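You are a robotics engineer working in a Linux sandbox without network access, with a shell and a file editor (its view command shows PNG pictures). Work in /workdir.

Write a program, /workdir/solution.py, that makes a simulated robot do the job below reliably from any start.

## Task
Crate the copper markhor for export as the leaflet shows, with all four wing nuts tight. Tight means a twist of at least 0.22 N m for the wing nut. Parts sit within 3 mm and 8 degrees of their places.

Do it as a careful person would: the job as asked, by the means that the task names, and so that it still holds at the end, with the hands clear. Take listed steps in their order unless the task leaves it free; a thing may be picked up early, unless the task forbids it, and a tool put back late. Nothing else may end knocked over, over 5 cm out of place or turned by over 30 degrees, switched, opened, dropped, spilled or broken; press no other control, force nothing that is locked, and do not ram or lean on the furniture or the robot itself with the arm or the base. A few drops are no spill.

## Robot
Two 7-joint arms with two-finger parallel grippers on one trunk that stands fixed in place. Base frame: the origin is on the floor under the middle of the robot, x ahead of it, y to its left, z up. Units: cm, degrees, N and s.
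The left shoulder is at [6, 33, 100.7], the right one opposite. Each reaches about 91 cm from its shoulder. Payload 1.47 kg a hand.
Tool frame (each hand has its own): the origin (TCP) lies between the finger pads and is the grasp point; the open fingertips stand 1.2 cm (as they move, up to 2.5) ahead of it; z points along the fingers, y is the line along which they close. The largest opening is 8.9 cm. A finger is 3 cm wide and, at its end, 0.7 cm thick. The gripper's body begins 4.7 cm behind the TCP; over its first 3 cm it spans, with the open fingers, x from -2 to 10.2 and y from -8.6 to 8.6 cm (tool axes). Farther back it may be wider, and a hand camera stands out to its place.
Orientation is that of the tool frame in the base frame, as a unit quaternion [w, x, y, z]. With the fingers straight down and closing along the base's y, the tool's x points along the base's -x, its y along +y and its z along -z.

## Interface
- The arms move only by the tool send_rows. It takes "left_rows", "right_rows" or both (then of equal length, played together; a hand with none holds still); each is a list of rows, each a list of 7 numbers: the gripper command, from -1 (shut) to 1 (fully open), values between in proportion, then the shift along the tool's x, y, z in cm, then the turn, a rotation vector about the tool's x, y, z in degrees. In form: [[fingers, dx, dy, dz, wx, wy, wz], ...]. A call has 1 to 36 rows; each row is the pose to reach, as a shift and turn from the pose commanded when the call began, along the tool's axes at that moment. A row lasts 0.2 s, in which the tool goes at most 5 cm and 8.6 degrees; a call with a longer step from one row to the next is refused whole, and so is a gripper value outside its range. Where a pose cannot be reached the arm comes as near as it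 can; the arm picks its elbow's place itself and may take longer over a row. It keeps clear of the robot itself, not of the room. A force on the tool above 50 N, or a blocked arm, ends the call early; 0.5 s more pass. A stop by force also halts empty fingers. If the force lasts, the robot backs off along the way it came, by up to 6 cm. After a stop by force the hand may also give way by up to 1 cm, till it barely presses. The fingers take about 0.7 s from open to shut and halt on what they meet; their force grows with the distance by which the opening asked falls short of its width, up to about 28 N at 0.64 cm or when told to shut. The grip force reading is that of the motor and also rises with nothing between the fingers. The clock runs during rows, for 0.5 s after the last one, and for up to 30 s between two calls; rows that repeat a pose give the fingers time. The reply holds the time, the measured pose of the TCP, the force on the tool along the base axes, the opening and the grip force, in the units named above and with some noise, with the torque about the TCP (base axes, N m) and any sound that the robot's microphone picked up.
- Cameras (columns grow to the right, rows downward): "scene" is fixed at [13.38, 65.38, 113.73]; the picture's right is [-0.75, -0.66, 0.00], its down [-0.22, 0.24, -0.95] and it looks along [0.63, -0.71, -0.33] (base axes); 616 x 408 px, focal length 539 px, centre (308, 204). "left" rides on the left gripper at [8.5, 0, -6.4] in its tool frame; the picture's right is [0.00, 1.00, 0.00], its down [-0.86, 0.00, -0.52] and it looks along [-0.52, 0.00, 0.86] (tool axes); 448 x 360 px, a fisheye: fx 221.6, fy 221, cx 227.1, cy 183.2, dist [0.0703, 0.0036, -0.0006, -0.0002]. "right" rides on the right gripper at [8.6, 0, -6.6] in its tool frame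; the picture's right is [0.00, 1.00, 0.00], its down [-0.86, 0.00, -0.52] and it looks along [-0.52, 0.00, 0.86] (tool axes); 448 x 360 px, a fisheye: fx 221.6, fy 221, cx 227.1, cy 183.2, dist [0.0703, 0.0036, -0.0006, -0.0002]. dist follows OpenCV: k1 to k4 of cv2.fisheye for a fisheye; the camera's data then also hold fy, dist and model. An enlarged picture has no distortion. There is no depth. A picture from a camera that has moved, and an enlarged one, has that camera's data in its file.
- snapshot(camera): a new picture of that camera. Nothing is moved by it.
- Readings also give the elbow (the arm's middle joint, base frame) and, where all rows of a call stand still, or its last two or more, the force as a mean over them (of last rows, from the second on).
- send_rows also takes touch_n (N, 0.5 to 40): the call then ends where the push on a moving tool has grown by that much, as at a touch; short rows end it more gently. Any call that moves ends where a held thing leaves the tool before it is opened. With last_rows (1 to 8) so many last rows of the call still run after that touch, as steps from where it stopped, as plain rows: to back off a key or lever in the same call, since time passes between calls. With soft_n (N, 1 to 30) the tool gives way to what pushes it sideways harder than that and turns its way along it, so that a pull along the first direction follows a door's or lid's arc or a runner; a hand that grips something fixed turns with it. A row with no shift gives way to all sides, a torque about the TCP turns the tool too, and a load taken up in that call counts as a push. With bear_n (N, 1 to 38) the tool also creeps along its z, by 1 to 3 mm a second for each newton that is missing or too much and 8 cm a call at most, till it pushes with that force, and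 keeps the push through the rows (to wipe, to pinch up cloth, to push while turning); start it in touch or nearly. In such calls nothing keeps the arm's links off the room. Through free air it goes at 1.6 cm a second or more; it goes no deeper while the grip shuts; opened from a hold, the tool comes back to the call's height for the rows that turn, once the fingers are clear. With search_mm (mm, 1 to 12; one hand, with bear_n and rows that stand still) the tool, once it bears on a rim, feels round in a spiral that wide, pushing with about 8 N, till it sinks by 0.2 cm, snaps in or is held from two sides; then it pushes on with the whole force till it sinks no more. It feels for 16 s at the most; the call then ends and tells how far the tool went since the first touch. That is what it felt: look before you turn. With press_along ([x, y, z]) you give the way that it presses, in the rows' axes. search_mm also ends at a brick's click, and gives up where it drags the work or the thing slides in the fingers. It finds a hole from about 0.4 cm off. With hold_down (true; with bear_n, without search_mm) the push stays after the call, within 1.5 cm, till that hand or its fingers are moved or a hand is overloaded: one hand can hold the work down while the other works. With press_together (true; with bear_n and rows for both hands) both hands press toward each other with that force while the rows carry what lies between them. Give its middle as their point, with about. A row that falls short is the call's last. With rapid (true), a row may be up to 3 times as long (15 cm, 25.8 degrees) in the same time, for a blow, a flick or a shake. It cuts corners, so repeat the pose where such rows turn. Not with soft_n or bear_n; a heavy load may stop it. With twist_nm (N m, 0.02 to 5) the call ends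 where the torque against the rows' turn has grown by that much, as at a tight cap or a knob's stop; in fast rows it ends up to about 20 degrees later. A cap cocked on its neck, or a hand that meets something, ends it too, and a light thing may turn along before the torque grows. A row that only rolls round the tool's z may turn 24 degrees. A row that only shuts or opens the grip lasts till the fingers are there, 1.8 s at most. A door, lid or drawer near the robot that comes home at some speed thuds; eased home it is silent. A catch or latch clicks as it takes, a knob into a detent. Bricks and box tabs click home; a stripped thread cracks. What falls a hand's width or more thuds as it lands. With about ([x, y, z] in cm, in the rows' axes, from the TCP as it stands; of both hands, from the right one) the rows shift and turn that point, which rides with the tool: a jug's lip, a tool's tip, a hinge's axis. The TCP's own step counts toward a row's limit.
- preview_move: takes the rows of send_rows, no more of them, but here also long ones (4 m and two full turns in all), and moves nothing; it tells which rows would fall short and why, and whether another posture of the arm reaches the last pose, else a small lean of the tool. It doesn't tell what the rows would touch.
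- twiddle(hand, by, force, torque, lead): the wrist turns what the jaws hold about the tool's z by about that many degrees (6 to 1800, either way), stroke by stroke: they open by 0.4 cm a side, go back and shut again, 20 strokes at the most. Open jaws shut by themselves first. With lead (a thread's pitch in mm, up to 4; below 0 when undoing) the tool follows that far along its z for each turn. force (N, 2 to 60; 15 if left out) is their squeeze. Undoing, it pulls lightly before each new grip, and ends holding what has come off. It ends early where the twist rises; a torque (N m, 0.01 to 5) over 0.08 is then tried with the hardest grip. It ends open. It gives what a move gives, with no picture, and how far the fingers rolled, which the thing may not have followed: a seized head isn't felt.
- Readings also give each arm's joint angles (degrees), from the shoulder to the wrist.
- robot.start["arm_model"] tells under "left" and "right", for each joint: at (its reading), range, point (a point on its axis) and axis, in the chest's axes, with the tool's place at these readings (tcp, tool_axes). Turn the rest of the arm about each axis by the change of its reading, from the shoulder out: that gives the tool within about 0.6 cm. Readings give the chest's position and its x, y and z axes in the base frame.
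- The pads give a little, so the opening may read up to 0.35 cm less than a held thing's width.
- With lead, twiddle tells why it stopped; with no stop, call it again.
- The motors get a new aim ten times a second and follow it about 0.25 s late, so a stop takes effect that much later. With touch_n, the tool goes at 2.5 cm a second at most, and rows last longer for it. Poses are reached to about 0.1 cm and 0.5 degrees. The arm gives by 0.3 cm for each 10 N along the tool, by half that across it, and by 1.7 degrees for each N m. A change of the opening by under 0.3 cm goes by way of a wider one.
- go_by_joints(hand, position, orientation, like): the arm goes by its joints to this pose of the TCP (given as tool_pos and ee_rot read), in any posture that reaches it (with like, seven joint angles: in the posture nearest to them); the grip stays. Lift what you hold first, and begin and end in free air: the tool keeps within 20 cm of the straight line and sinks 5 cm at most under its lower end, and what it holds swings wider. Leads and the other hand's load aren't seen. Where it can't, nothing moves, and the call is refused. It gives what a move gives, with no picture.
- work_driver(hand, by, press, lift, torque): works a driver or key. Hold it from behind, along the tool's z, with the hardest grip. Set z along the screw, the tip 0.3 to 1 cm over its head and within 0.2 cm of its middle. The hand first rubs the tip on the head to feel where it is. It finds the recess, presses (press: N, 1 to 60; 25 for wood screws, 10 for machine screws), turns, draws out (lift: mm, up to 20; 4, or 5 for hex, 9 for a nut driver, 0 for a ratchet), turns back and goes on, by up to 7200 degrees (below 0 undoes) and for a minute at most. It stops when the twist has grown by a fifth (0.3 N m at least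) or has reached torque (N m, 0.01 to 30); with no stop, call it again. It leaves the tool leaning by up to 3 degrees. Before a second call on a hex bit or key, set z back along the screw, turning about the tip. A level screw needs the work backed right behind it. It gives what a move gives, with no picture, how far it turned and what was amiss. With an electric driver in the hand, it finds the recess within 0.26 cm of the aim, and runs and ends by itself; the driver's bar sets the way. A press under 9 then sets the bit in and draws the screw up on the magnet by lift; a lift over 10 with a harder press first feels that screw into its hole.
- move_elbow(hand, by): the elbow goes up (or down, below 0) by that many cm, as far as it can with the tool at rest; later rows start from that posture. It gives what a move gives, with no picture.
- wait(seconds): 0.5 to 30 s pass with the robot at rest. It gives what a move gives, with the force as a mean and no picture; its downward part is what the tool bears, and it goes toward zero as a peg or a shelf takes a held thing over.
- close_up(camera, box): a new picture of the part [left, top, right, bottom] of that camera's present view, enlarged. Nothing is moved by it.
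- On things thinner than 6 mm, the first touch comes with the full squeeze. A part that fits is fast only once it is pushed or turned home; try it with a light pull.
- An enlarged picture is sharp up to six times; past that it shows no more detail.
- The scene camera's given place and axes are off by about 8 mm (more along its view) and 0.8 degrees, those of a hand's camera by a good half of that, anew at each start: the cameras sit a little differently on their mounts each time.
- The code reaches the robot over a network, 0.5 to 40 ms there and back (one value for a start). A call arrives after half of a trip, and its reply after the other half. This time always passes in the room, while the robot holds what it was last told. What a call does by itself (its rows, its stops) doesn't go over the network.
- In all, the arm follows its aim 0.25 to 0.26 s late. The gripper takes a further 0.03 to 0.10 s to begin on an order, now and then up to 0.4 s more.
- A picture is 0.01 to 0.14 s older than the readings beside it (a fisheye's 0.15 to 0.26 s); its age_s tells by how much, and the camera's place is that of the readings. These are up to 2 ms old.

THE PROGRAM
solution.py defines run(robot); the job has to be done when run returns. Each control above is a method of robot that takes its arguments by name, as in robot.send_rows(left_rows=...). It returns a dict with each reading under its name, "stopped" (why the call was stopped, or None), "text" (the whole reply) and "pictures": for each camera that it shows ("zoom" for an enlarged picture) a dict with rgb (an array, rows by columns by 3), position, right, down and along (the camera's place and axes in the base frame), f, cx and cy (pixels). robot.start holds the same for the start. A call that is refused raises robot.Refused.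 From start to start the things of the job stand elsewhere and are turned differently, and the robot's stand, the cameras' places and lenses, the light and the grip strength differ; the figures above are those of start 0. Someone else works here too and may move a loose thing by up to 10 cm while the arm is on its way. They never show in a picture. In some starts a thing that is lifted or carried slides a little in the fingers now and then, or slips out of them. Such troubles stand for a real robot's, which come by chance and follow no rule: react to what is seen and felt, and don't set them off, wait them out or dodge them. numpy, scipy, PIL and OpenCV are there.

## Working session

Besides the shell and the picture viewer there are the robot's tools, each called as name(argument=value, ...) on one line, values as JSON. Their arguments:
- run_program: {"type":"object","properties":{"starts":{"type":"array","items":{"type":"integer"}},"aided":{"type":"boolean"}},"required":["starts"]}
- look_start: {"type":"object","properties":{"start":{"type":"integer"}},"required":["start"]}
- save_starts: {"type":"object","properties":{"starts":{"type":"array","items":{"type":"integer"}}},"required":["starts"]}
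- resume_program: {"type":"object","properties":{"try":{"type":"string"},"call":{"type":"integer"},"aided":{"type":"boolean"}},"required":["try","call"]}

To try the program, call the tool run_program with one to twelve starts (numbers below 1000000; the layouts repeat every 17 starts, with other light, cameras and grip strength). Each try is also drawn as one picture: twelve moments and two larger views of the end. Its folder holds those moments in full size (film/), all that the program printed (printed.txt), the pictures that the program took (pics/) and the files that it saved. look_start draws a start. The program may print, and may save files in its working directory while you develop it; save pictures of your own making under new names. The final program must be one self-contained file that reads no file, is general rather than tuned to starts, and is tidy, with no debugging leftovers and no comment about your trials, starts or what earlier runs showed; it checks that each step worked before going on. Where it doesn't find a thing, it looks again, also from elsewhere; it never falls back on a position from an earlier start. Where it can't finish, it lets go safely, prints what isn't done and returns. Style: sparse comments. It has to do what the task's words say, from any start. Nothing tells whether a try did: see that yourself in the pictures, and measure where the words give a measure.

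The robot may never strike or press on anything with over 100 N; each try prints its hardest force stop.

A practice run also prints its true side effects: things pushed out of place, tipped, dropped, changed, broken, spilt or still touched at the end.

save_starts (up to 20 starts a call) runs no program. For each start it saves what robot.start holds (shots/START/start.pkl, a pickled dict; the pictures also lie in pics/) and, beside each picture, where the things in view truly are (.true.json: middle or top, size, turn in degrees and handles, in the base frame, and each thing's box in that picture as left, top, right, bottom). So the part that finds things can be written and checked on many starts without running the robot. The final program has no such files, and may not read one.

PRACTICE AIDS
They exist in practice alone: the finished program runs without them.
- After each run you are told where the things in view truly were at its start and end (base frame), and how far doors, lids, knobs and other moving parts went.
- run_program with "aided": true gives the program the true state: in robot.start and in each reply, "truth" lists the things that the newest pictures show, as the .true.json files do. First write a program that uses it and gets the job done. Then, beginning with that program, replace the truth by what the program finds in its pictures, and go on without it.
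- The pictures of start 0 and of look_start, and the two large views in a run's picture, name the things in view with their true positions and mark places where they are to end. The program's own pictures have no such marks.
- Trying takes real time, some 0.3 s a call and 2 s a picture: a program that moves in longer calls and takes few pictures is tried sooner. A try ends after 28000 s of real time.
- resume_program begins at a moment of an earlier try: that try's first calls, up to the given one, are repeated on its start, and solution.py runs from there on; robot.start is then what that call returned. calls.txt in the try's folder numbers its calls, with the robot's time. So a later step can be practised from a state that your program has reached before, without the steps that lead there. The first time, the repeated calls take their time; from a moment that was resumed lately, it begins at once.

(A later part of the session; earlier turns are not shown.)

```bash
    "long slat": Handling("left", slat_grips(8.6), LID_SEAT, (0.5, 0.1, 0.5, 2, 5, 0.7), 5, (0.5, 0.5, 7)),
    "short slat": Handling("left", slat_grips(5.6), LID_SEAT, (0.5, 0.1, 0.5, 2, 5, 0.7), 5, (0.5, 0.5, 7)),
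    "lid": Handling("right", [Grip((3, 0, 1.1 + 1.5 * sine(abs(tilt)) + 2 * sine(abs(lean))), 2.72, tilt,
                                   abs(tilt) / 150 + abs(lean) / 40, 1.6, lean=lean)
                              for tilt in range(-30, 31, 10) for lean in range(-8, 9, 4)],
                    ROD_TOP, (0.3, 0.1, 0.3, 2, 4, 1), 5, (0.5, 0.5, 7)),
    "wing nut": Handling("right", [Grip((0, 0, 0.35), 1.41)], ROD_TOP, (0.3, 0.1, 0.2, 0.5, 1.5, 8), 4, (0.4, 1, 180)),
}

# Grips with which a fallen or distant part is stood on a free spot, and its lean when it is let go.
RIGHTING = {
    "post": [([Grip((np.sign(tilt) * (1.1 - 1.5 * sine(90 - tilt)), 0, 4.5), 2.58, tilt, abs(tilt - 50) / 400)
               for tilt in (-45, -35, 50, 60)], (0, 0, 0))],
    "wing nut": [([Grip((0, 0.55, 2), 3.36, 90, azimuth=90)], (-28, 0, 0)),
                 ([Grip((1.5 * sine(90 - tilt) - 0.5, 0, 0.12 + 1.5 * sine(tilt)), 1.41, tilt,
                        (tilt + abs(yaw)) / 200, 1.2 + abs(yaw) / 25, skew=flat(yaw=yaw) if yaw else None)
                   for tilt in (0, 15, 30) for yaw in range(-50, 51, 25)], (0, 0, 0))],
}

# A slat's way into the grooves: shift toward the hand, shift sideways, heights of the far and the near end.
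SWEEP = [(0.12, -0.25, 0.35, 1.25), (0.12, -0.25, 0.05, 0.95), (0.12, 0.25, -0.55, 0.35),
         (0, 0.15, -0.8, 0.1), (0, -0.15, -1.25, -0.35), (0, 0, -1.6, -1.6)]

Plan = namedtuple("Plan", "arm thing turn grip goal")


class Handler(Bench):
    def __init__(self, robot):
        super().__init__(robot)
        self.spots, self.fixtures, self.misses = [], [], []

    def obstacles(self, but):
        return np.concatenate([np.c_[apply(t.pose, t.shape.hull[:, :3]), t.shape.hull[:, 3]] for t in self.things(but)])

    def room(self, tool, width, balls):
        """The gap between the hand and the obstacles, at this pose and on its way there."""
        boxes = hand_boxes(width)
        gap = apply(tool, corners_of(boxes))[:, 2].min() - self.table + 0.3
        for T in *(lifted(tool, rise) for rise in (0, 1.5, 3, 5)), tool @ pose((0, 0, -4)):
            points = apply(inverse(T), balls[:, :3])
            near = ((points > (-7, -9, -25)) & (points < (12, 9, 4.5))).all(1)
            if near.any() and gap > -0.3:
                gap = min(gap, -(depth_in(points[near], boxes) + balls[near, 3]).max())
        return gap

    def roomiest(self, arm, poses, hold, width, rise, balls):
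        """The index of the pose at which the hand has most room, and that room; grips that failed count against it."""
        merits = [-9]
        for tool in (T @ hold for T in poses):
            cost = abs(arm.roll(tool)) / 3000 + 0.4 * sum(apart(tool, miss) < 1 for miss in self.misses)
            merits.append(min(self.room(tool, width, balls), 0.7) - cost if arm.can_take(tool, rise) else -9)
        return np.argmax(merits) - 1, max(merits)

    def choose(self, arms, thing, grips, goals, rise=2):
        """The best way for the first arm that can to take the thing to one of the goals."""
        best, plan, balls = -np.inf, None, self.obstacles(thing)
        starts = [thing.pose @ turn for turn in thing.shape.turns]
        grips = sorted((grip for grip in grips if grip.skew is None or thing.upright), key=lambda grip: grip.cost)
        for arm, grip in itertools.product(arms, grips):
            if plan and (plan.arm is not arm or 0.7 - grip.cost <= best):
                break
            i, room = self.roomiest(arm, starts, grip.aim, grip.opening, 3, balls)
            if room > -0.15 and room - grip.cost > best:
                j, end_room = self.roomiest(arm, goals, grip.hold, grip.width + 0.9, rise, balls)
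                room = min(room, end_room + 0.2)
                if room > -0.15 and room - grip.cost > best:
                    best, plan = room - grip.cost, Plan(arm, thing, thing.shape.turns[i], grip, goals[j])
        plan and note("choose", thing.kind, plan.arm.side, plan.grip.aim, plan.goal, best + plan.grip.cost)  #D
        return plan

    def free_places(self, thing, rest):
        """Poses at which the thing has room on the table, on spots where other parts stood at first."""
        balls = np.concatenate([apply(t.pose, np.r_[t.shape.hull[:, :3], t.shape.inner])
                                for t in self.things(thing) + self.fixtures])
        tree = cKDTree(balls[:, :2])
        places = [flat(*spot, self.table, yaw) @ rest for spot in self.spots for yaw in range(0, 360, 30)]
        return [T for T in places if tree.query(apply(T, thing.shape.hull[:, :3])[:, :2])[0].min() > 2.5]

    def grasp(self, plan):
        arm, thing, turn, grip, _ = plan
        thing.pose = thing.pose @ turn
        self.park(self.other(arm))
        self.fly(arm, arm.reachable(thing.pose @ grip.aim @ pose((0, 0, -6))), grip.opening)
        self.check(arm, thing)
        goal = thing.pose @ grip.aim
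        before = goal @ pose((0, 0, -3))
        arm.travel(before)
        arm.settle(before, within=0.1)
        if arm.push(goal, 5) < 0.3:
            arm.jaws(0)
        note("gripped", thing.kind, arm.width, inverse(goal) @ arm.pose, arm.read("contact_force"))  #D
        if arm.grip > -1 or abs(arm.width - grip.width) > 0.15 + 0.1 * grip.width:
            self.misses.append(goal)
            arm.jaws(grip.opening)
            arm.go(before, 1.5)
            raise Trouble(f"the {thing.kind} was not gripped")
        arm.held, arm.clasp, arm.hold = thing, grip, grip.slid(grip.hold @ inverse(goal) @ arm.pose)

    def pick(self, plan):
        self.grasp(plan)
        plan.arm.travel(plan.arm.reachable(lifted(plan.arm.pose, 2.2)), 1.5)

    def carry(self, arm, goal):
        """Takes the held thing to the goal, no higher than it has to go."""
        thing, end = arm.held, goal @ arm.hold
        if norm((arm.pose - end)[:2, 3]) < 1 and norm(turn_of(inverse(end) @ arm.pose)) < 10:
            return arm.travel(end)
        load = np.r_[apply(inverse(arm.hold), thing.shape.hull[:, :3]), corners_of(hand_boxes(arm.width))]
        balls, way, needs = self.obstacles(thing), [], []
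        tree = cKDTree(balls[:, :2])
        for s in np.linspace(0, 1, 41):
            T = arm.between(arm.pose, end, s, max(s - 0.25, 0) / 0.75)
            T[2, 3] = self.table + 2.2 - (apply(T, load)[:, 2].min() - T[2, 3])
            for _ in range(2):
                T = arm.reachable(T)
                points = apply(T, load)
                pairs = tree.sparse_distance_matrix(cKDTree(points[:, :2]), 2.5, output_type="ndarray")
                T = lifted(T, np.max(balls[pairs["i"], 2:].sum(1) + 1.3 - points[pairs["j"], 2], initial=0))
            way.append(T)
            needs.append(T[2, 3])
        needs = maximum_filter1d([max(needs[0], arm.pose[2, 3]), *needs[1:-1], max(needs[-1], end[2, 3])], 3)
        heights = np.minimum(np.maximum.accumulate(needs), np.maximum.accumulate(needs[::-1])[::-1])
        way = [arm.reachable(lifted(T, z - T[2, 3])) for T, z in zip(way, heights)]
        if way[0][2, 3] > arm.pose[2, 3] + 0.3:
            arm.travel(way[0], 3)
        arm.follow(way, 3)
        arm.arrived(way[-1])
        if apart(arm.pose, end) > 0.3:
            arm.travel(end, 3)

    def release(self, arm):
        if arm.held:
            arm.held.pose = arm.load
        arm.jaws(arm.width + 1)
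        arm.travel(arm.reachable(lifted(arm.pose, 3)), 1.5)

    def set_down(self, arm, goal):
        thing = arm.held
        self.carry(arm, lifted(goal, 1.2))
        arm.push(lifted(goal @ arm.hold, -0.3), 3)
        self.release(arm)
        thing.pose, thing.strayed = goal, True

    def let_go(self, arm):
        """Puts down what the hand holds, on a free spot if it can, and rises."""
        if arm.held in self.loose:
            places = self.free_places(arm.held, standing(arm.held.kind))
            index, room = self.roomiest(arm, places, arm.hold, arm.width + 1, 2, self.obstacles(arm.held))
            if room > -0.15:
                self.set_down(arm, places[index])
        if arm.held:
            arm.push(lifted(arm.pose, self.table + 2.5 - arm.pose[2, 3]), 4)
        if arm.grip == -1 and arm.width > 0.15:
            self.release(arm)
        self.rise(arm)

    def hand_over(self, slat, goals, rise):
        """Takes a slat that lies flat by its edges and passes it to the other hand; gives that hand's plan."""
        grip, half = HANDLING[slat.kind].grips[12], slat.shape.bounds[1, 0]
        nearer = self.nearer_arm(slat.middle)
        for giver in nearer, self.other(nearer):
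            taker = self.other(giver)
            meeting = pose(self.crate[:3, 3] + (2, 21 * giver.sign, 13), (45 * giver.sign, 0, 0))
            first = self.choose([giver], slat, edge_grips(half, giver.sign), [meeting], 0)
            index, room = self.roomiest(taker, goals, grip.hold, grip.width + 0.9, rise, self.obstacles(slat))
            if first and room > -0.35:
                second = Plan(taker, slat, np.eye(4), grip, goals[index])
                self.pick(first)
                self.carry(giver, meeting)
                slat.pose = giver.load
                self.fly(taker, slat.pose @ grip.hold @ pose((0, 0, -14)))
                self.grasp(second)
                giver.jaws(giver.width + 1.5)
                giver.travel(giver.pose @ pose((0, 0, -7)), 2)
                self.park(giver)
                return second

    def stand_up(self, thing):
        """Moves a part that cannot be used as it lies to a free spot, upright; tells whether there was a way."""
        nearer = self.nearer_arm(thing.middle)
        for grips, lean in RIGHTING.get(thing.kind, []):
            rest = thing.shape.resting(lean)
            plan = self.choose([nearer, self.other(nearer)], thing, grips, self.free_places(thing, rest))
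            if plan:
                self.pick(plan)
                self.set_down(plan.arm, plan.goal)
                thing.pose = plan.goal @ inverse(rest)
                if any(lean):
                    self.loose.remove(thing)
                    self.examine(plan.arm, thing)
                return True
        return False

    def pull(self, thing, veer):
        """Draws a part nearer, with the fingertips on its top."""
        arm = self.nearer_arm(thing.middle)
        hull = apply(thing.pose, thing.shape.hull[:, :3])
        spot = (hull[norm(hull - arm.shoulder).argmin()] + thing.middle) / 2
        spot[2] = hull[:, 2].max() + 1.5
        way = (self.home[:3, 3] + (-15, 25 * arm.sign, 0) - thing.middle) * (1, 1, 0)
        way = apply(flat(yaw=veer), unit(way) * min(norm(way), 6))
        tools = [moved(pointing(arm.bearing(spot), tilt), spot) @ pose((0, 0, -fingertip(0))) for tilt in (24, 36, 48)]
        tool = next((T for T in tools if arm.can_take(lifted(T, -2), 3)), None)
        if tool is None:
            raise Impasse(f"the {thing.kind} is out of reach")
        self.park(self.other(arm))
        self.fly(arm, tool, 0)
        self.check(arm, thing)
        arm.push(lifted(tool, hull[:, 2].min() + 0.6 - spot[2]), 4)
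        arm.go(moved(arm.pose, way), 1, bear_n=6, press_along=(-arm.pose[2, :3]).tolist())
        note("pulled", arm.pose[:3, 3] - tool[:3, 3], arm.read("contact_force"))  #D
        thing.pose = moved(thing.pose, way)
        self.loose.remove(thing)
        self.hunt(thing.middle, [thing])

    def measure_held(self, arm, close=True):
        """Measures the crate, and how the tool now sits on the thing that it holds; gives the pictures."""
        thing, arm.hold = arm.held, arm.clasp.slid(arm.hold)
        thing.pose = arm.load
        pitched = [arm.pose @ pose(turn=(0, sign * pitch, 0)) @ inverse(arm.hold)
                   for pitch in (5, 10, 16, 24) for sign in SIGNS]
        thing.pose, views = self.sight(arm, thing, HANDLING[thing.kind].slack, pitched, close)
        arm.hold = inverse(thing.pose) @ arm.pose
        return views

    def sits(self, thing, place):
        off = thing.shape.misfit(thing.pose, self.crate @ place)
        off[0] < 3 and note("  off", thing.kind, off)  #D
        return (off < HANDLING[thing.kind].limits).all()

    def thread(self, arm, mouth, side):
        """Dips a slat's far end and sweeps each end in turn over its groove; tells whether both went in."""
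        slat = arm.held
        half = slat.shape.bounds[1, 0]
        way = [mouth @ pose((u, side * v, (far + near) / 2), (0, np.degrees((far - near) / 2 / half), 0)) @ arm.hold
               for u, v, far, near in SWEEP]
        arm.settle(way[0], apply(inverse(arm.hold), (-half, 0, 0)), 0.08)
        arm.follow(way[1:], 0.25, touch_n=6)
        note("swept", inverse(mouth) @ arm.load, arm.read("contact_force"))  #D
        self.measure_held(arm)
        ends = apply(inverse(mouth) @ slat.pose, [(-half, 0, 0), (half, 0, 0)])
        note("ends", ends)  #D
        return (ends[:, 2] < -0.3).all() and (abs(ends[:, 1]) < 0.6).all()

    def lower(self, arm, goal, force, search):
        """Lowers the held thing to the goal, feeling for the hole where it is told to; tells whether it got there."""
        below = lifted(goal @ arm.hold, -0.5)
        for _ in range(3):
            left = arm.push(below, force) - 0.5
            note("down", inverse(goal) @ arm.load, arm.read("contact_force"))  #D
            if 0.2 < left < 0.5:
                left = arm.push(below, 2 * force) - 0.65
            if left < 0.2 or not search or not arm.feel_in(3, 3):
                break
        return left < 0.2

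    def seat(self, arm, place):
        """Brings the held thing into its place, and sees it there."""
        thing = arm.held
        kind, handling = thing.kind, HANDLING[thing.kind]
        drop = handling.entry - place[2, 3]
        for side in 1, -1, 1, -1, 1:
            self.carry(arm, lifted(self.crate @ place, drop + 0.8))
            views = self.measure_held(arm, close=kind in ("lid", "wing nut"))
            goal = self.crate @ place
            if kind == "wing nut":
                rod = self.crate @ flat(*place[:2, 3])
                seen, shares = fit(ROD, rod, views, (0.2, 0.2, 0, 0, 0, 0), 0.3, [(thing.shape.boxes, thing.pose)])
                note("rod", shares, (seen - rod)[:3, 3])  #D
                [show(view, ROD, seen, [(thing.shape.boxes, thing.pose)], "rod") for view in views]  #D
                goal = moved(goal, (seen - rod)[:3, 3] * (shares.min() > 0.5))
            if "slat" in kind:
                entered = self.thread(arm, lifted(goal, drop), side)
                down = entered and self.lower(arm, flat(*thing.pose[:2, 3], goal[2, 3], yaw_of(thing.pose)), 5, False)
            else:
                arm.settle(lifted(goal @ arm.hold, drop + 0.4), inverse(arm.hold)[:3, 3])
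                down = self.lower(arm, goal, handling.force, search=handling.entry == ROD_TOP)
            if down:
                self.measure_held(arm)
                if self.sits(thing, place):
                    return
            arm.travel(lifted(arm.pose, goal[2, 3] + drop + 0.8 - arm.load[2, 3]), 1.5)
        raise Trouble(f"the {kind} does not go into its place")


EOF
cat > src/h_job.py <<'EOF'
# ---------------------------------------------------------------- the job

LEAFLET = [("foam", flat(0, 0, FLOOR)), ("markhor", flat(0, -0.58, 5.6)),
           *[("post", flat(*corner, FLOOR)) for corner in CORNERS[::-1]],
           *[step for z in (FLOOR, FLOOR + TIER) for step in
             [("long slat", flat(side * ROD_X, 0, z, 90)) for side in SIGNS] +
             [("short slat", flat(0, side * ROD_Y, z)) for side in SIGNS]],
           ("lid", flat(0, 0, LID_SEAT, 90)),
           *[("wing nut", flat(*CORNERS[k], ROD_TOP - 0.6)) for k in (0, 3, 1, 2)]]
WORKPLACE = flat(-18.2)
SEARCH_AREAS = (-12, 22), (6, 27), (-10, 0), (-12, -24), (4, -28), (-8, 38), (-8, -40), (8, 5)
TIGHT = 0.32


class Job(Handler):
    def __init__(self, robot):
        super().__init__(robot)
        self.home = self.wanted = None
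        self.tight = 0

    def look_round(self):
        self.find_pallet()
        self.crate = self.home = self.calibrate(self.right)
        self.table = self.crate[2, 3]
        middle = self.crate[:2, 3]
        self.survey(self.right, ("foam", "markhor"), middle + (-15, 0), (14, 24))
        self.survey(self.right, ("lid", "wing nut"), middle + (-3, -28), (24, 22))
        self.left.offset = (self.crate - self.calibrate(self.left))[:3, 3]
        self.survey(self.left, ("post", "long slat", "short slat"), middle + (-3, 27), (26, 22))
        self.spots = [thing.middle[:2] for thing in self.loose if "slat" not in thing.kind]
        self.fixtures = [Thing(t.kind, t.pose) for t in self.things() if t.kind == "pallet" or "slat" in t.kind]

    def stock(self, kind):
        """The loose parts of the kind, those that have strayed first; searches the table if there is none."""
        areas = list(SEARCH_AREAS)
        side = self.rig.arms[HANDLING[kind].side].sign
        while not any(thing.kind == kind for thing in self.loose):
            if not areas:
                raise Impasse(f"a {kind} was not found")
            dx, dy = areas.pop(0)
            self.hunt(self.home[:3, 3] + (dx, side * dy, 0))
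        things = [thing for thing in self.loose if thing.kind == kind]
        return sorted(things, key=lambda thing: (not thing.strayed, apart(thing.pose, self.crate)))

    def fetch(self, kind, place):
        """Takes a part in hand in such a way that it can go to the place; gives the plan."""
        handling = HANDLING[kind]
        usual, rise = self.rig.arms[handling.side], handling.entry - place[2, 3] + 1
        for veer in 0, 0, 30, -30, 0:
            goals = [self.crate @ place @ turn for turn in SHAPES[kind].turns if tilt_of(turn) < 1]
            things = self.stock(kind)
            for thing in things:
                self.wanted = thing
                plan = self.choose([usual, self.other(usual)], thing, handling.grips, goals, rise)
                if plan:
                    if kind in ("lid", "wing nut"):
                        self.look_at_crate(plan.arm)
                        self.watch(plan.arm)
                    self.pick(plan)
                elif "slat" in kind:
                    plan = self.hand_over(thing, goals, rise)
                if plan:
                    return plan
                if self.stand_up(thing):
                    break
            else:
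                self.wanted = things[0]
                self.pull(things[0], veer)
        raise Trouble(f"there is no way to grip the {kind}")

    def install(self, kind, place):
        thing = next((t for t in self.stock(kind) if self.sits(t, place)), None)
        if not thing:
            arm, thing, _, _, goal = self.fetch(kind, place)
            yaw = yaw_of(place) + round(wrap(yaw_of(goal) - yaw_of(self.crate @ place)) / 90) * 90
            if kind == "wing nut":
                yaw = arm.bearing(goal[:3, 3]) + 110 - yaw_of(self.crate)
            self.seat(arm, flat(*place[:3, 3], yaw))
            self.release(arm)
            thing.pose, _ = self.sight(arm, thing, (0.3, 0.3, 0.5, 3, 3, 3), [self.crate @ place])
            if not self.sits(thing, place):
                raise Trouble(f"the {kind} does not sit in its place")
        self.loose.remove(thing)
        self.built.append(thing)
        thing.place, self.wanted, self.tight = place, None, 0

    def take_back(self, thing):
        """Counts a part as loose again."""
        self.built.remove(thing)
        self.loose.append(thing)
        thing.strayed, self.wanted = True, thing

    def review_markhor(self, arm):
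        """Sees whether the markhor, after a jolt, still lies in its place."""
        for markhor in self.fitted("markhor"):
            self.look_at_crate(arm)
            markhor.pose = self.crate @ markhor.place
            markhor.pose, _ = self.sight(arm, markhor, (0.5, 0.5, 0.3, 5, 5, 8), close=False)
            if not self.sits(markhor, markhor.place):
                self.take_back(markhor)

    def move_both(self, shift, count):
        t = np.arange(1, count + 1) / count
        rows = {f"{arm.side}_rows": [[arm.grip, *(np.array(shift) @ arm.pose[:3, :3] * s).tolist(), 0, 0, 0]
                                     for s in t * t * (3 - 2 * t)] for arm in (self.left, self.right)}
        if self.rig.call("send_rows", **rows):
            raise Trouble("the pallet met something")

    def draw_near(self):
        """Lifts the pallet out of its cleats by two rods and sets it down within easy reach."""
        grips = {self.left: Grip((-ROD_X, ROD_Y, 6.5), 0.6, azimuth=-10),
                 self.right: Grip((ROD_X, -ROD_Y, 7), 0.6, 22, azimuth=14)}
        goals = {}
        for arm, grip in grips.items():
            self.look_at_crate(arm)
            goals[arm] = self.crate @ grip.hold
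        for arm in self.right, self.left:
            self.fly(arm, goals[arm], 3)
            arm.settle(goals[arm], within=0.08)
        self.left.grip = self.right.grip = -1
        self.move_both((0, 0, 0), 1)
        note("rods", self.left.width, self.right.width)  #D
        if any(abs(arm.width - 0.6) > 0.2 for arm in grips):
            raise Trouble("the pallet's rods were not gripped")
        pallet, shift = Thing("pallet", self.crate), (self.home @ WORKPLACE - self.crate)[:3, 3] * (1, 1, 0)
        for arm in grips:
            arm.held, arm.hold = pallet, inverse(self.crate) @ arm.pose
        try:
            self.move_both((0, 0, 1.3), 5)
            self.move_both(shift, 18)
            self.move_both((0, 0, -1.3), 8)
        finally:
            self.crate = self.level(self.left.load)
        for arm in grips:
            arm.grip, arm.held = -0.3, None
        self.move_both((0, 0, 0), 1)
        self.move_both((0, 0, 7), 5)
        self.review_markhor(self.right)

    def sight_nut(self, arm, nut):
        """Measures a nut on its rod, whichever way its wings point."""
        nut.pose = self.crate @ nut.place
        turned = [nut.pose @ flat(0, 0, -0.5, yaw) for yaw in range(0, 180, 20)]
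        T, _ = self.sight(arm, nut, (0.15, 0.15, 0.4, 0, 0, 10), turned)
        return T

    def nip(self, arm):
        """Turns in small steps for as long as the nut resists; tells whether it got tight."""
        hard = 0
        for step in range(25):
            arm.spin(3, 1.5)
            twist = arm.read("wrist_torque")[2]
            if twist > 0.22:
                twist, hard = arm.twist(), hard + 1
            note("step", arm.roll(arm.pose), twist, arm.width)  #D
            if twist > TIGHT or hard > 8 and twist > 0.26:
                return True
            if step > 8 and twist < 0.06:
                break
        return False

    def tighten(self, nut):
        """Runs the nut down and tightens it, and counts the nuts that have been found tight in a row."""
        arm = self.right
        self.look_at_crate(arm)
        self.watch(arm)
        top = apply(self.crate @ nut.place, (0, 0, 6))
        self.fly(arm, moved(pointing(arm.bearing(top) + 40), top), 4.4)
        try:
            T = self.sight_nut(arm, nut)
        except Trouble:
            self.take_back(nut)
            raise
        axis = (*T[:2, 3], self.crate[2, 3] + LID_TOP + 0.4 + fingertip(1.4))
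        yaw = yaw_of(arm.pose) + wrap(yaw_of(T) - yaw_of(arm.pose), 180)
        arm.travel(lifted(moved(pointing(yaw), axis), 2.5))
        for stroke in range(26):
            arm.settle(moved(pointing(yaw_of(arm.pose)), axis), within=0.1)
            arm.jaws(0)
            if not 1.2 < arm.width < 1.9:
                raise Trouble("the wing nut was not gripped by its hub")
            start = arm.roll(arm.pose)
            done = stroke == 0 and self.nip(arm)
            while not done and arm.roll(arm.pose) > -55:
                options = {"bear_n": 1.5} if stroke < 2 and T[2, 3] > self.crate[2, 3] + LID_TOP + 0.35 else {}
                stopped = arm.spin(arm.roll(arm.pose) + 70, 15, twist_nm=0.15, **options)
                note("stroke", arm.pose[:3, 3] - axis, arm.roll(arm.pose), arm.width, arm.read("contact_force"))  #D
                done = stopped and self.nip(arm)
            arm.jaws(4.4)
            if done:
                break
            arm.spin(-180, 20)
        else:
            raise Trouble("the wing nut does not get tight")
        self.tight = self.tight + 1 if stroke == 0 and start - arm.roll(arm.pose) < 45 else 0
        arm.travel(lifted(arm.pose, 3), 2)
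        if self.sight_nut(arm, nut)[2, 3] > self.crate[2, 3] + LID_TOP + 0.45:
            self.tight = 0
            raise Trouble("the wing nut is stuck above the lid")
        self.built.append(self.built.pop(self.built.index(nut)))

    def put_back(self):
        """Carries the crate by its handle back between the cleats."""
        arm = self.right
        self.look_at_crate(arm)
        grips = [Grip((0, 0, LID_SEAT + 1.1 + 1.5 * sine(tilt)), 2.72, tilt, azimuth=90, lean=lean)
                 for tilt in range(10, 41, 5) for lean in (0, 4, -4)]
        grip = next((g for g in grips if all(arm.can_take(T @ g.hold, 5) for T in (self.home, self.crate))), grips[-3])
        goal = self.crate @ grip.hold
        self.fly(arm, goal @ pose((0, 0, -3)), 4.3)
        arm.settle(goal @ pose((0, 0, -3)), within=0.1)
        arm.push(goal, 5)
        arm.jaws(0)
        if abs(arm.width - grip.width) > 0.4:
            raise Trouble("the crate's handle was not gripped")
        arm.held, arm.hold = Thing("pallet", self.crate), inverse(self.crate) @ arm.pose
        try:
            arm.travel(lifted(arm.pose, 1.8), 1)
            arm.travel(lifted(self.home @ arm.hold, 1.8), 2)
        finally:
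            self.crate = self.level(arm.load)
        self.rig.rest()
        self.crate = arm.load
        arm.hold = inverse(self.fit_crate(arm, (0.5, 0.5, 0.5, 1, 1, 2))) @ arm.pose
        self.crate = self.home
        for x, y in sorted(itertools.product((0, -0.25, 0.25), repeat=2), key=norm):
            goal = self.home @ flat(x, y) @ arm.hold
            arm.settle(lifted(goal, 1.2), inverse(arm.hold)[:3, 3], 0.08)
            left = arm.push(lifted(goal, -0.5), 12) - 0.5
            note("set", arm.pose[:3, 3] - goal[:3, 3], arm.read("contact_force"))  #D
            if left < 0.3:
                break
        arm.jaws(4.3)
        arm.travel(arm.pose @ pose((0, 0, -4)), 1.5)
        self.look_at_crate(arm)
        note("home", inverse(self.home) @ self.crate)  #D
        if not self.stands_at(self.home, 1):
            raise Trouble("the crate does not stand between its cleats")

    def stands_at(self, goal, within):
        return (SHAPES["pallet"].misfit(self.crate, goal) < (within, 0.4, 20)).all()

    def to_fit(self):
        return [(kind, place) for kind, place in LEAFLET if all(thing.place is not place for thing in self.built)]

    def advance(self):
        """Does the first thing that is not done yet; tells whether there was one."""
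        steps = self.to_fit()
        if steps and len(self.built) == 2 and steps[0][0] == "post" and not self.stands_at(self.home @ WORKPLACE, 3):
            self.draw_near()
        elif steps:
            self.install(*steps[0])
        elif self.tight < 4:
            self.tighten(self.fitted("wing nut")[0])
        elif not self.stands_at(self.home, 1):
            self.put_back()
        else:
            return False
        return True

    def recover(self):
        """Frees both hands, then looks where the crate and the parts are now."""
        for arm in self.left, self.right:
            self.let_go(arm)
        lost, self.wanted = self.wanted, None
        self.look_at_crate(self.nearer_arm(self.crate[:3, 3]))
        if lost in self.loose:
            self.loose.remove(lost)
            self.hunt(lost.middle, [lost])
        if len(self.built) <= 6:
            self.review_markhor(self.right)

    def work(self):
        self.look_round()
        setbacks = 0
        for _ in range(70):
            try:
                if setbacks:
                    self.recover()
                if not self.advance():
                    return
                setbacks = 0
                save_state(self)  #D
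            except Trouble as trouble:
                print(f"Setback: {trouble}.")
                note("TROUBLE", trouble)  #D
                setbacks += 1
                if setbacks > 6:
                    raise
        raise Impasse("there were too many setbacks")

    def stand_clear(self):
        for arm in self.left, self.right:
            try:
                if self.table:
                    self.let_go(arm)
                self.park(arm)
            except Trouble:
                arm.jaws(OPEN)

    def not_done(self):
        steps = [f"fitting the {kind}" for kind in dict(self.to_fit())]
        if self.tight < 4:
            steps.append("tightening the wing nuts")
        if self.home is not None and not self.stands_at(self.home, 1):
            steps.append("putting the crate back")
        return ", ".join(steps)


EOF
cat > src/i_run.py <<'EOF'
def run(robot):
    job = Job(robot)
    try:
        job.work()
        print("The markhor is crated and all four wing nuts are tight.")
    except (Trouble, Impasse) as reason:
        print(f"Stopped because {reason}. Not done: {job.not_done()}.")
    job.stand_clear()
EOF
python3 - <<'EOF'
s=open('/workdir/src/z_dev.py').read()
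a=s.index('def save_state'); b=s.index('def dev(f)')
s=s[:a]+'''def save_state(job):
    th=lambda t:(t.kind,t.pose,t.strayed,t.place)
    pickle.dump(dict(table=job.table,crate=job.crate,home=job.home,bias=job.bias,spots=job.spots,loose=[th(t) for t in job.loose],built=[th(t) for t in job.built],fixtures=[th(t) for t in job.fixtures],cams={k:(a.camera.error,a.camera.gain,a.offset) for k,a in job.rig.arms.items()},reading={k:v for k,v in job.rig.reading.items() if k!='pictures'}),open('state_%d.pkl'%_N[0],'wb'))
    note('== %d built; real %.0f s, clock %.0f'%(len(job.built),_time.time()-_T0,job.rig.reading['clock']))
def make_job(robot):
    pickle.dump(robot.start,open('start.pkl','wb')); _DROP['rng']=np.random.default_rng(seed_of(robot)); return Job(_Proxy(robot,robot.start))
'''+s[b:]
a=s.index("_DROP={")
s=s[:a]+'''_DROP={'in':None,'want':{},'p':1.0,'rows':22}
_send=Arm.send
def _send2(self,rows,**o):
    if _DROP['in'] is not None and _DROP.get('arm') is self:
        if self.grip>-1 or o or not self.held: _DROP['want'][_DROP['kind']]+=1; _DROP['in']=None
        elif _DROP['in']<len(rows):
            k=_DROP['in']; _DROP['in']=None; g=float(np.clip(2*(self.width+0.7)/OPEN-1,-1,1))
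            rows=[list(r) for r in rows[:k+4]]
            for r in rows[k:]: r[0]=g
            thing,self.held=self.held,None
            self.rig.call('send_rows',**{f'{self.side}_rows':rows}); self.rig.call('send_rows',**{f'{self.side}_rows':[[g]+[0]*6]*2}); self.grip=g
            thing.pose=self.load; note('FORCED DROP',thing.kind,thing.pose); raise Trouble(f"forced drop of the {thing.kind}")
        else: _DROP['in']-=len(rows)
    return _send(self,rows,**o)
Arm.send=_send2
_grasp=Handler.grasp
def _grasp2(self,plan):
    _grasp(self,plan); k=plan.thing.kind
    if _DROP['want'].get(k,0)>0 and not plan.thing.strayed and _DROP['rng'].random()<(1 if COUNTS[k]==1 else _DROP['p']):
        _DROP['want'][k]-=1; _DROP.update(arm=plan.arm,kind=k); _DROP['in']=int(_DROP['rng'].integers(2,_DROP['rows']))
Handler.grasp=_grasp2
def seed_of(robot): return int(robot.start['pictures']['scene']['rgb'].sum())
'''
open('/workdir/src/z_dev.py','w').write(s)
EOF
./build.sh 'job=make_job(robot); dev(job.work); job.stand_clear()'; python3 -c "
import solution as s
g=s.HANDLING['long slat'].grips[12]; print(g.hold,g.skew)"
```

```text
[[ 1.00000000e+00  0.00000000e+00  0.00000000e+00  5.40000000e+00]
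 [ 0.00000000e+00 -1.00000000e+00 -1.22464680e-16  3.03086103e-16]
 [ 0.00000000e+00  1.22464680e-16 -1.00000000e+00  4.17488584e+00]
 [ 0.00000000e+00  0.00000000e+00  0.00000000e+00  1.00000000e+00]] None
```

run_program(starts=[1,4])

```text
start 1: the program ran to its end; ended at 2369 s after 1487 calls; force stops 0; side effects: none; picture: runs/028_start1/film.png
truly, at the start (base frame, cm): foam bed middle [58.2, 3.6, 75.6], turned -89.0 degrees; copper markhor miniature middle [56.1, -9.0, 76.0], turned 2.0 degrees; grooved post middle [57.6, 18.8, 77.7], turned -113.0 degrees; grooved post middle [69.0, 14.6, 77.7], turned -87.0 degrees; grooved post middle [66.4, 19.5, 77.7], turned -51.0 degrees; grooved post middle [58.3, 11.1, 77.7], turned -65.0 degrees; long slat middle [72.3, 28.1, 75.8], turned -82.0 degrees; long slat middle [77.0, 25.0, 75.8], turned -90.0 degrees; long slat middle [80.5, 25.0, 75.8], turned -90.0 degrees; long slat middle [84.0, 25.0, 75.8], turned -90.0 degrees; short slat middle [56.0, 31.5, 75.8], turned -90.0 degrees; short slat middle [59.5, 31.5, 75.8], turned -90.0 degrees; short slat middle [63.0, 31.5, 75.8], turned -90.0 degrees; short slat middle [66.5, 31.5, 75.8], turned -90.0 degrees; crate lid middle [75.1, -32.7, 75.2], turned -114.0 degrees; wing nut middle [55.7, -25.4, 74.9], turned -124.0 degrees
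truly, at the end (base frame, cm): grooved post middle [49.9, 4.2, 79.9], turned -93.0 degrees; grooved post middle [63.1, -14.3, 79.9], turned 1.0 degrees; grooved post middle [50.2, -14.6, 79.9], turned -89.0 degrees; grooved post middle [62.6, 4.5, 79.9], turned 4.0 degrees; long slat middle [62.9, -4.9, 78.0], turned 91.0 degrees; long slat middle [50.0, -5.2, 78.0], turned 91.0 degrees; long slat middle [50.0, -5.2, 81.7], turned 91.0 degrees; long slat middle [62.8, -4.9, 81.7], turned -89.0 degrees; short slat middle [56.6, -14.4, 78.0], turned -179.0 degrees; short slat middle [56.3, 4.3, 78.0], turned 1.0 degrees; short slat middle [56.6, -14.4, 81.7], turned -179.0 degrees; crate lid middle [56.4, -5.1, 84.8], turned -89.0 degrees; wing nut middle [50.3, -14.6, 85.9], turned 130.0 degrees; wing nut middle [72.7, 2.9, 74.6], turned -146.0 degrees; wing nut middle [62.6, 4.5, 85.9], turned 144.0 degrees; wing nut middle [49.8, 4.2, 85.9], turned 149.0 degrees
Setback: the long slat does not go into its place.
Setback: the long slat does not sit in its place.
Setback: the long slat was not gripped.
Setback: the short slat does not go into its place.
Setback: the wing nut does not sit in its place.
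Setback: the wing nut was not gripped.
Setback: the wing nut was not gripped.
Setback: the wing nut does not sit in its place.
Setback: the wing nut does not sit in its place.
FAILED the wing nut is out of reach

start 4: the program ran to its end; ended at 2791 s after 1941 calls; force stops 0; side effects: none; picture: runs/028_start4/film.png
truly, at the start (base frame, cm): foam bed middle [56.7, 8.8, 75.6], turned -85.0 degrees; copper markhor miniature middle [55.9, -10.6, 76.0], turned -1.0 degrees; grooved post middle [56.3, 19.8, 77.7], turned -80.0 degrees; grooved post middle [63.1, 22.5, 77.7], turned -107.0 degrees; grooved post middle [70.0, 11.5, 77.7], turned -121.0 degrees; grooved post middle [65.3, 17.0, 77.7], turned -82.0 degrees; long slat middle [71.3, 27.9, 75.8], turned -77.0 degrees; long slat middle [90.6, 12.7, 75.8], turned -114.0 degrees; long slat middle [77.5, 27.2, 75.8], turned -85.0 degrees; long slat middle [84.1, 23.9, 75.8], turned -90.0 degrees; short slat middle [56.0, 31.5, 75.8], turned -90.0 degrees; short slat middle [59.5, 31.5, 75.8], turned -90.0 degrees; short slat middle [63.0, 31.5, 75.8], turned -90.0 degrees; short slat middle [66.5, 31.5, 75.8], turned -90.0 degrees; crate lid middle [74.0, -33.8, 75.2], turned -95.0 degrees; wing nut middle [57.0, -26.5, 74.9], turned -93.0 degrees
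truly, at the end (base frame, cm): foam bed middle [75.4, -4.9, 77.8], turned -90.0 degrees; copper markhor miniature middle [75.4, -5.4, 79.6], turned 0.0 degrees; grooved post middle [69.1, 4.5, 79.9], turned -94.0 degrees; grooved post middle [69.0, -14.4, 79.9], turned -180.0 degrees; grooved post middle [81.9, 4.5, 79.9], turned -89.0 degrees; grooved post middle [81.9, -14.3, 79.9], turned -89.0 degrees; long slat middle [69.0, -5.0, 78.0], turned -90.0 degrees; long slat middle [81.9, -4.8, 78.0], turned 90.0 degrees; long slat middle [69.0, -5.0, 81.7], turned 90.0 degrees; long slat middle [81.9, -4.8, 81.7], turned -90.0 degrees; short slat middle [75.4, -14.4, 78.0], turned -180.0 degrees; short slat middle [75.5, 4.5, 78.0], turned 1.0 degrees; short slat middle [75.4, -14.4, 81.7], turned -180.0 degrees; short slat middle [75.5, 4.5, 81.7], turned 1.0 degrees; crate lid middle [75.5, -5.0, 84.8], turned -90.0 degrees; wing nut middle [69.1, -14.3, 85.3], turned -76.0 degrees
Setback: the long slat does not sit in its place.
Setback: the long slat does not sit in its place.
Setback: the short slat does not sit in its place.
Setback: the lid is not seen where it should be.
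Setback: the wing nut was not gripped by its hub.
Setback: the wing nut is stuck above the lid.
Setback: the wing nut is stuck above the lid.
Setback: the crate is not where it was.
Setback: the crate does not stand between its cleats.
```

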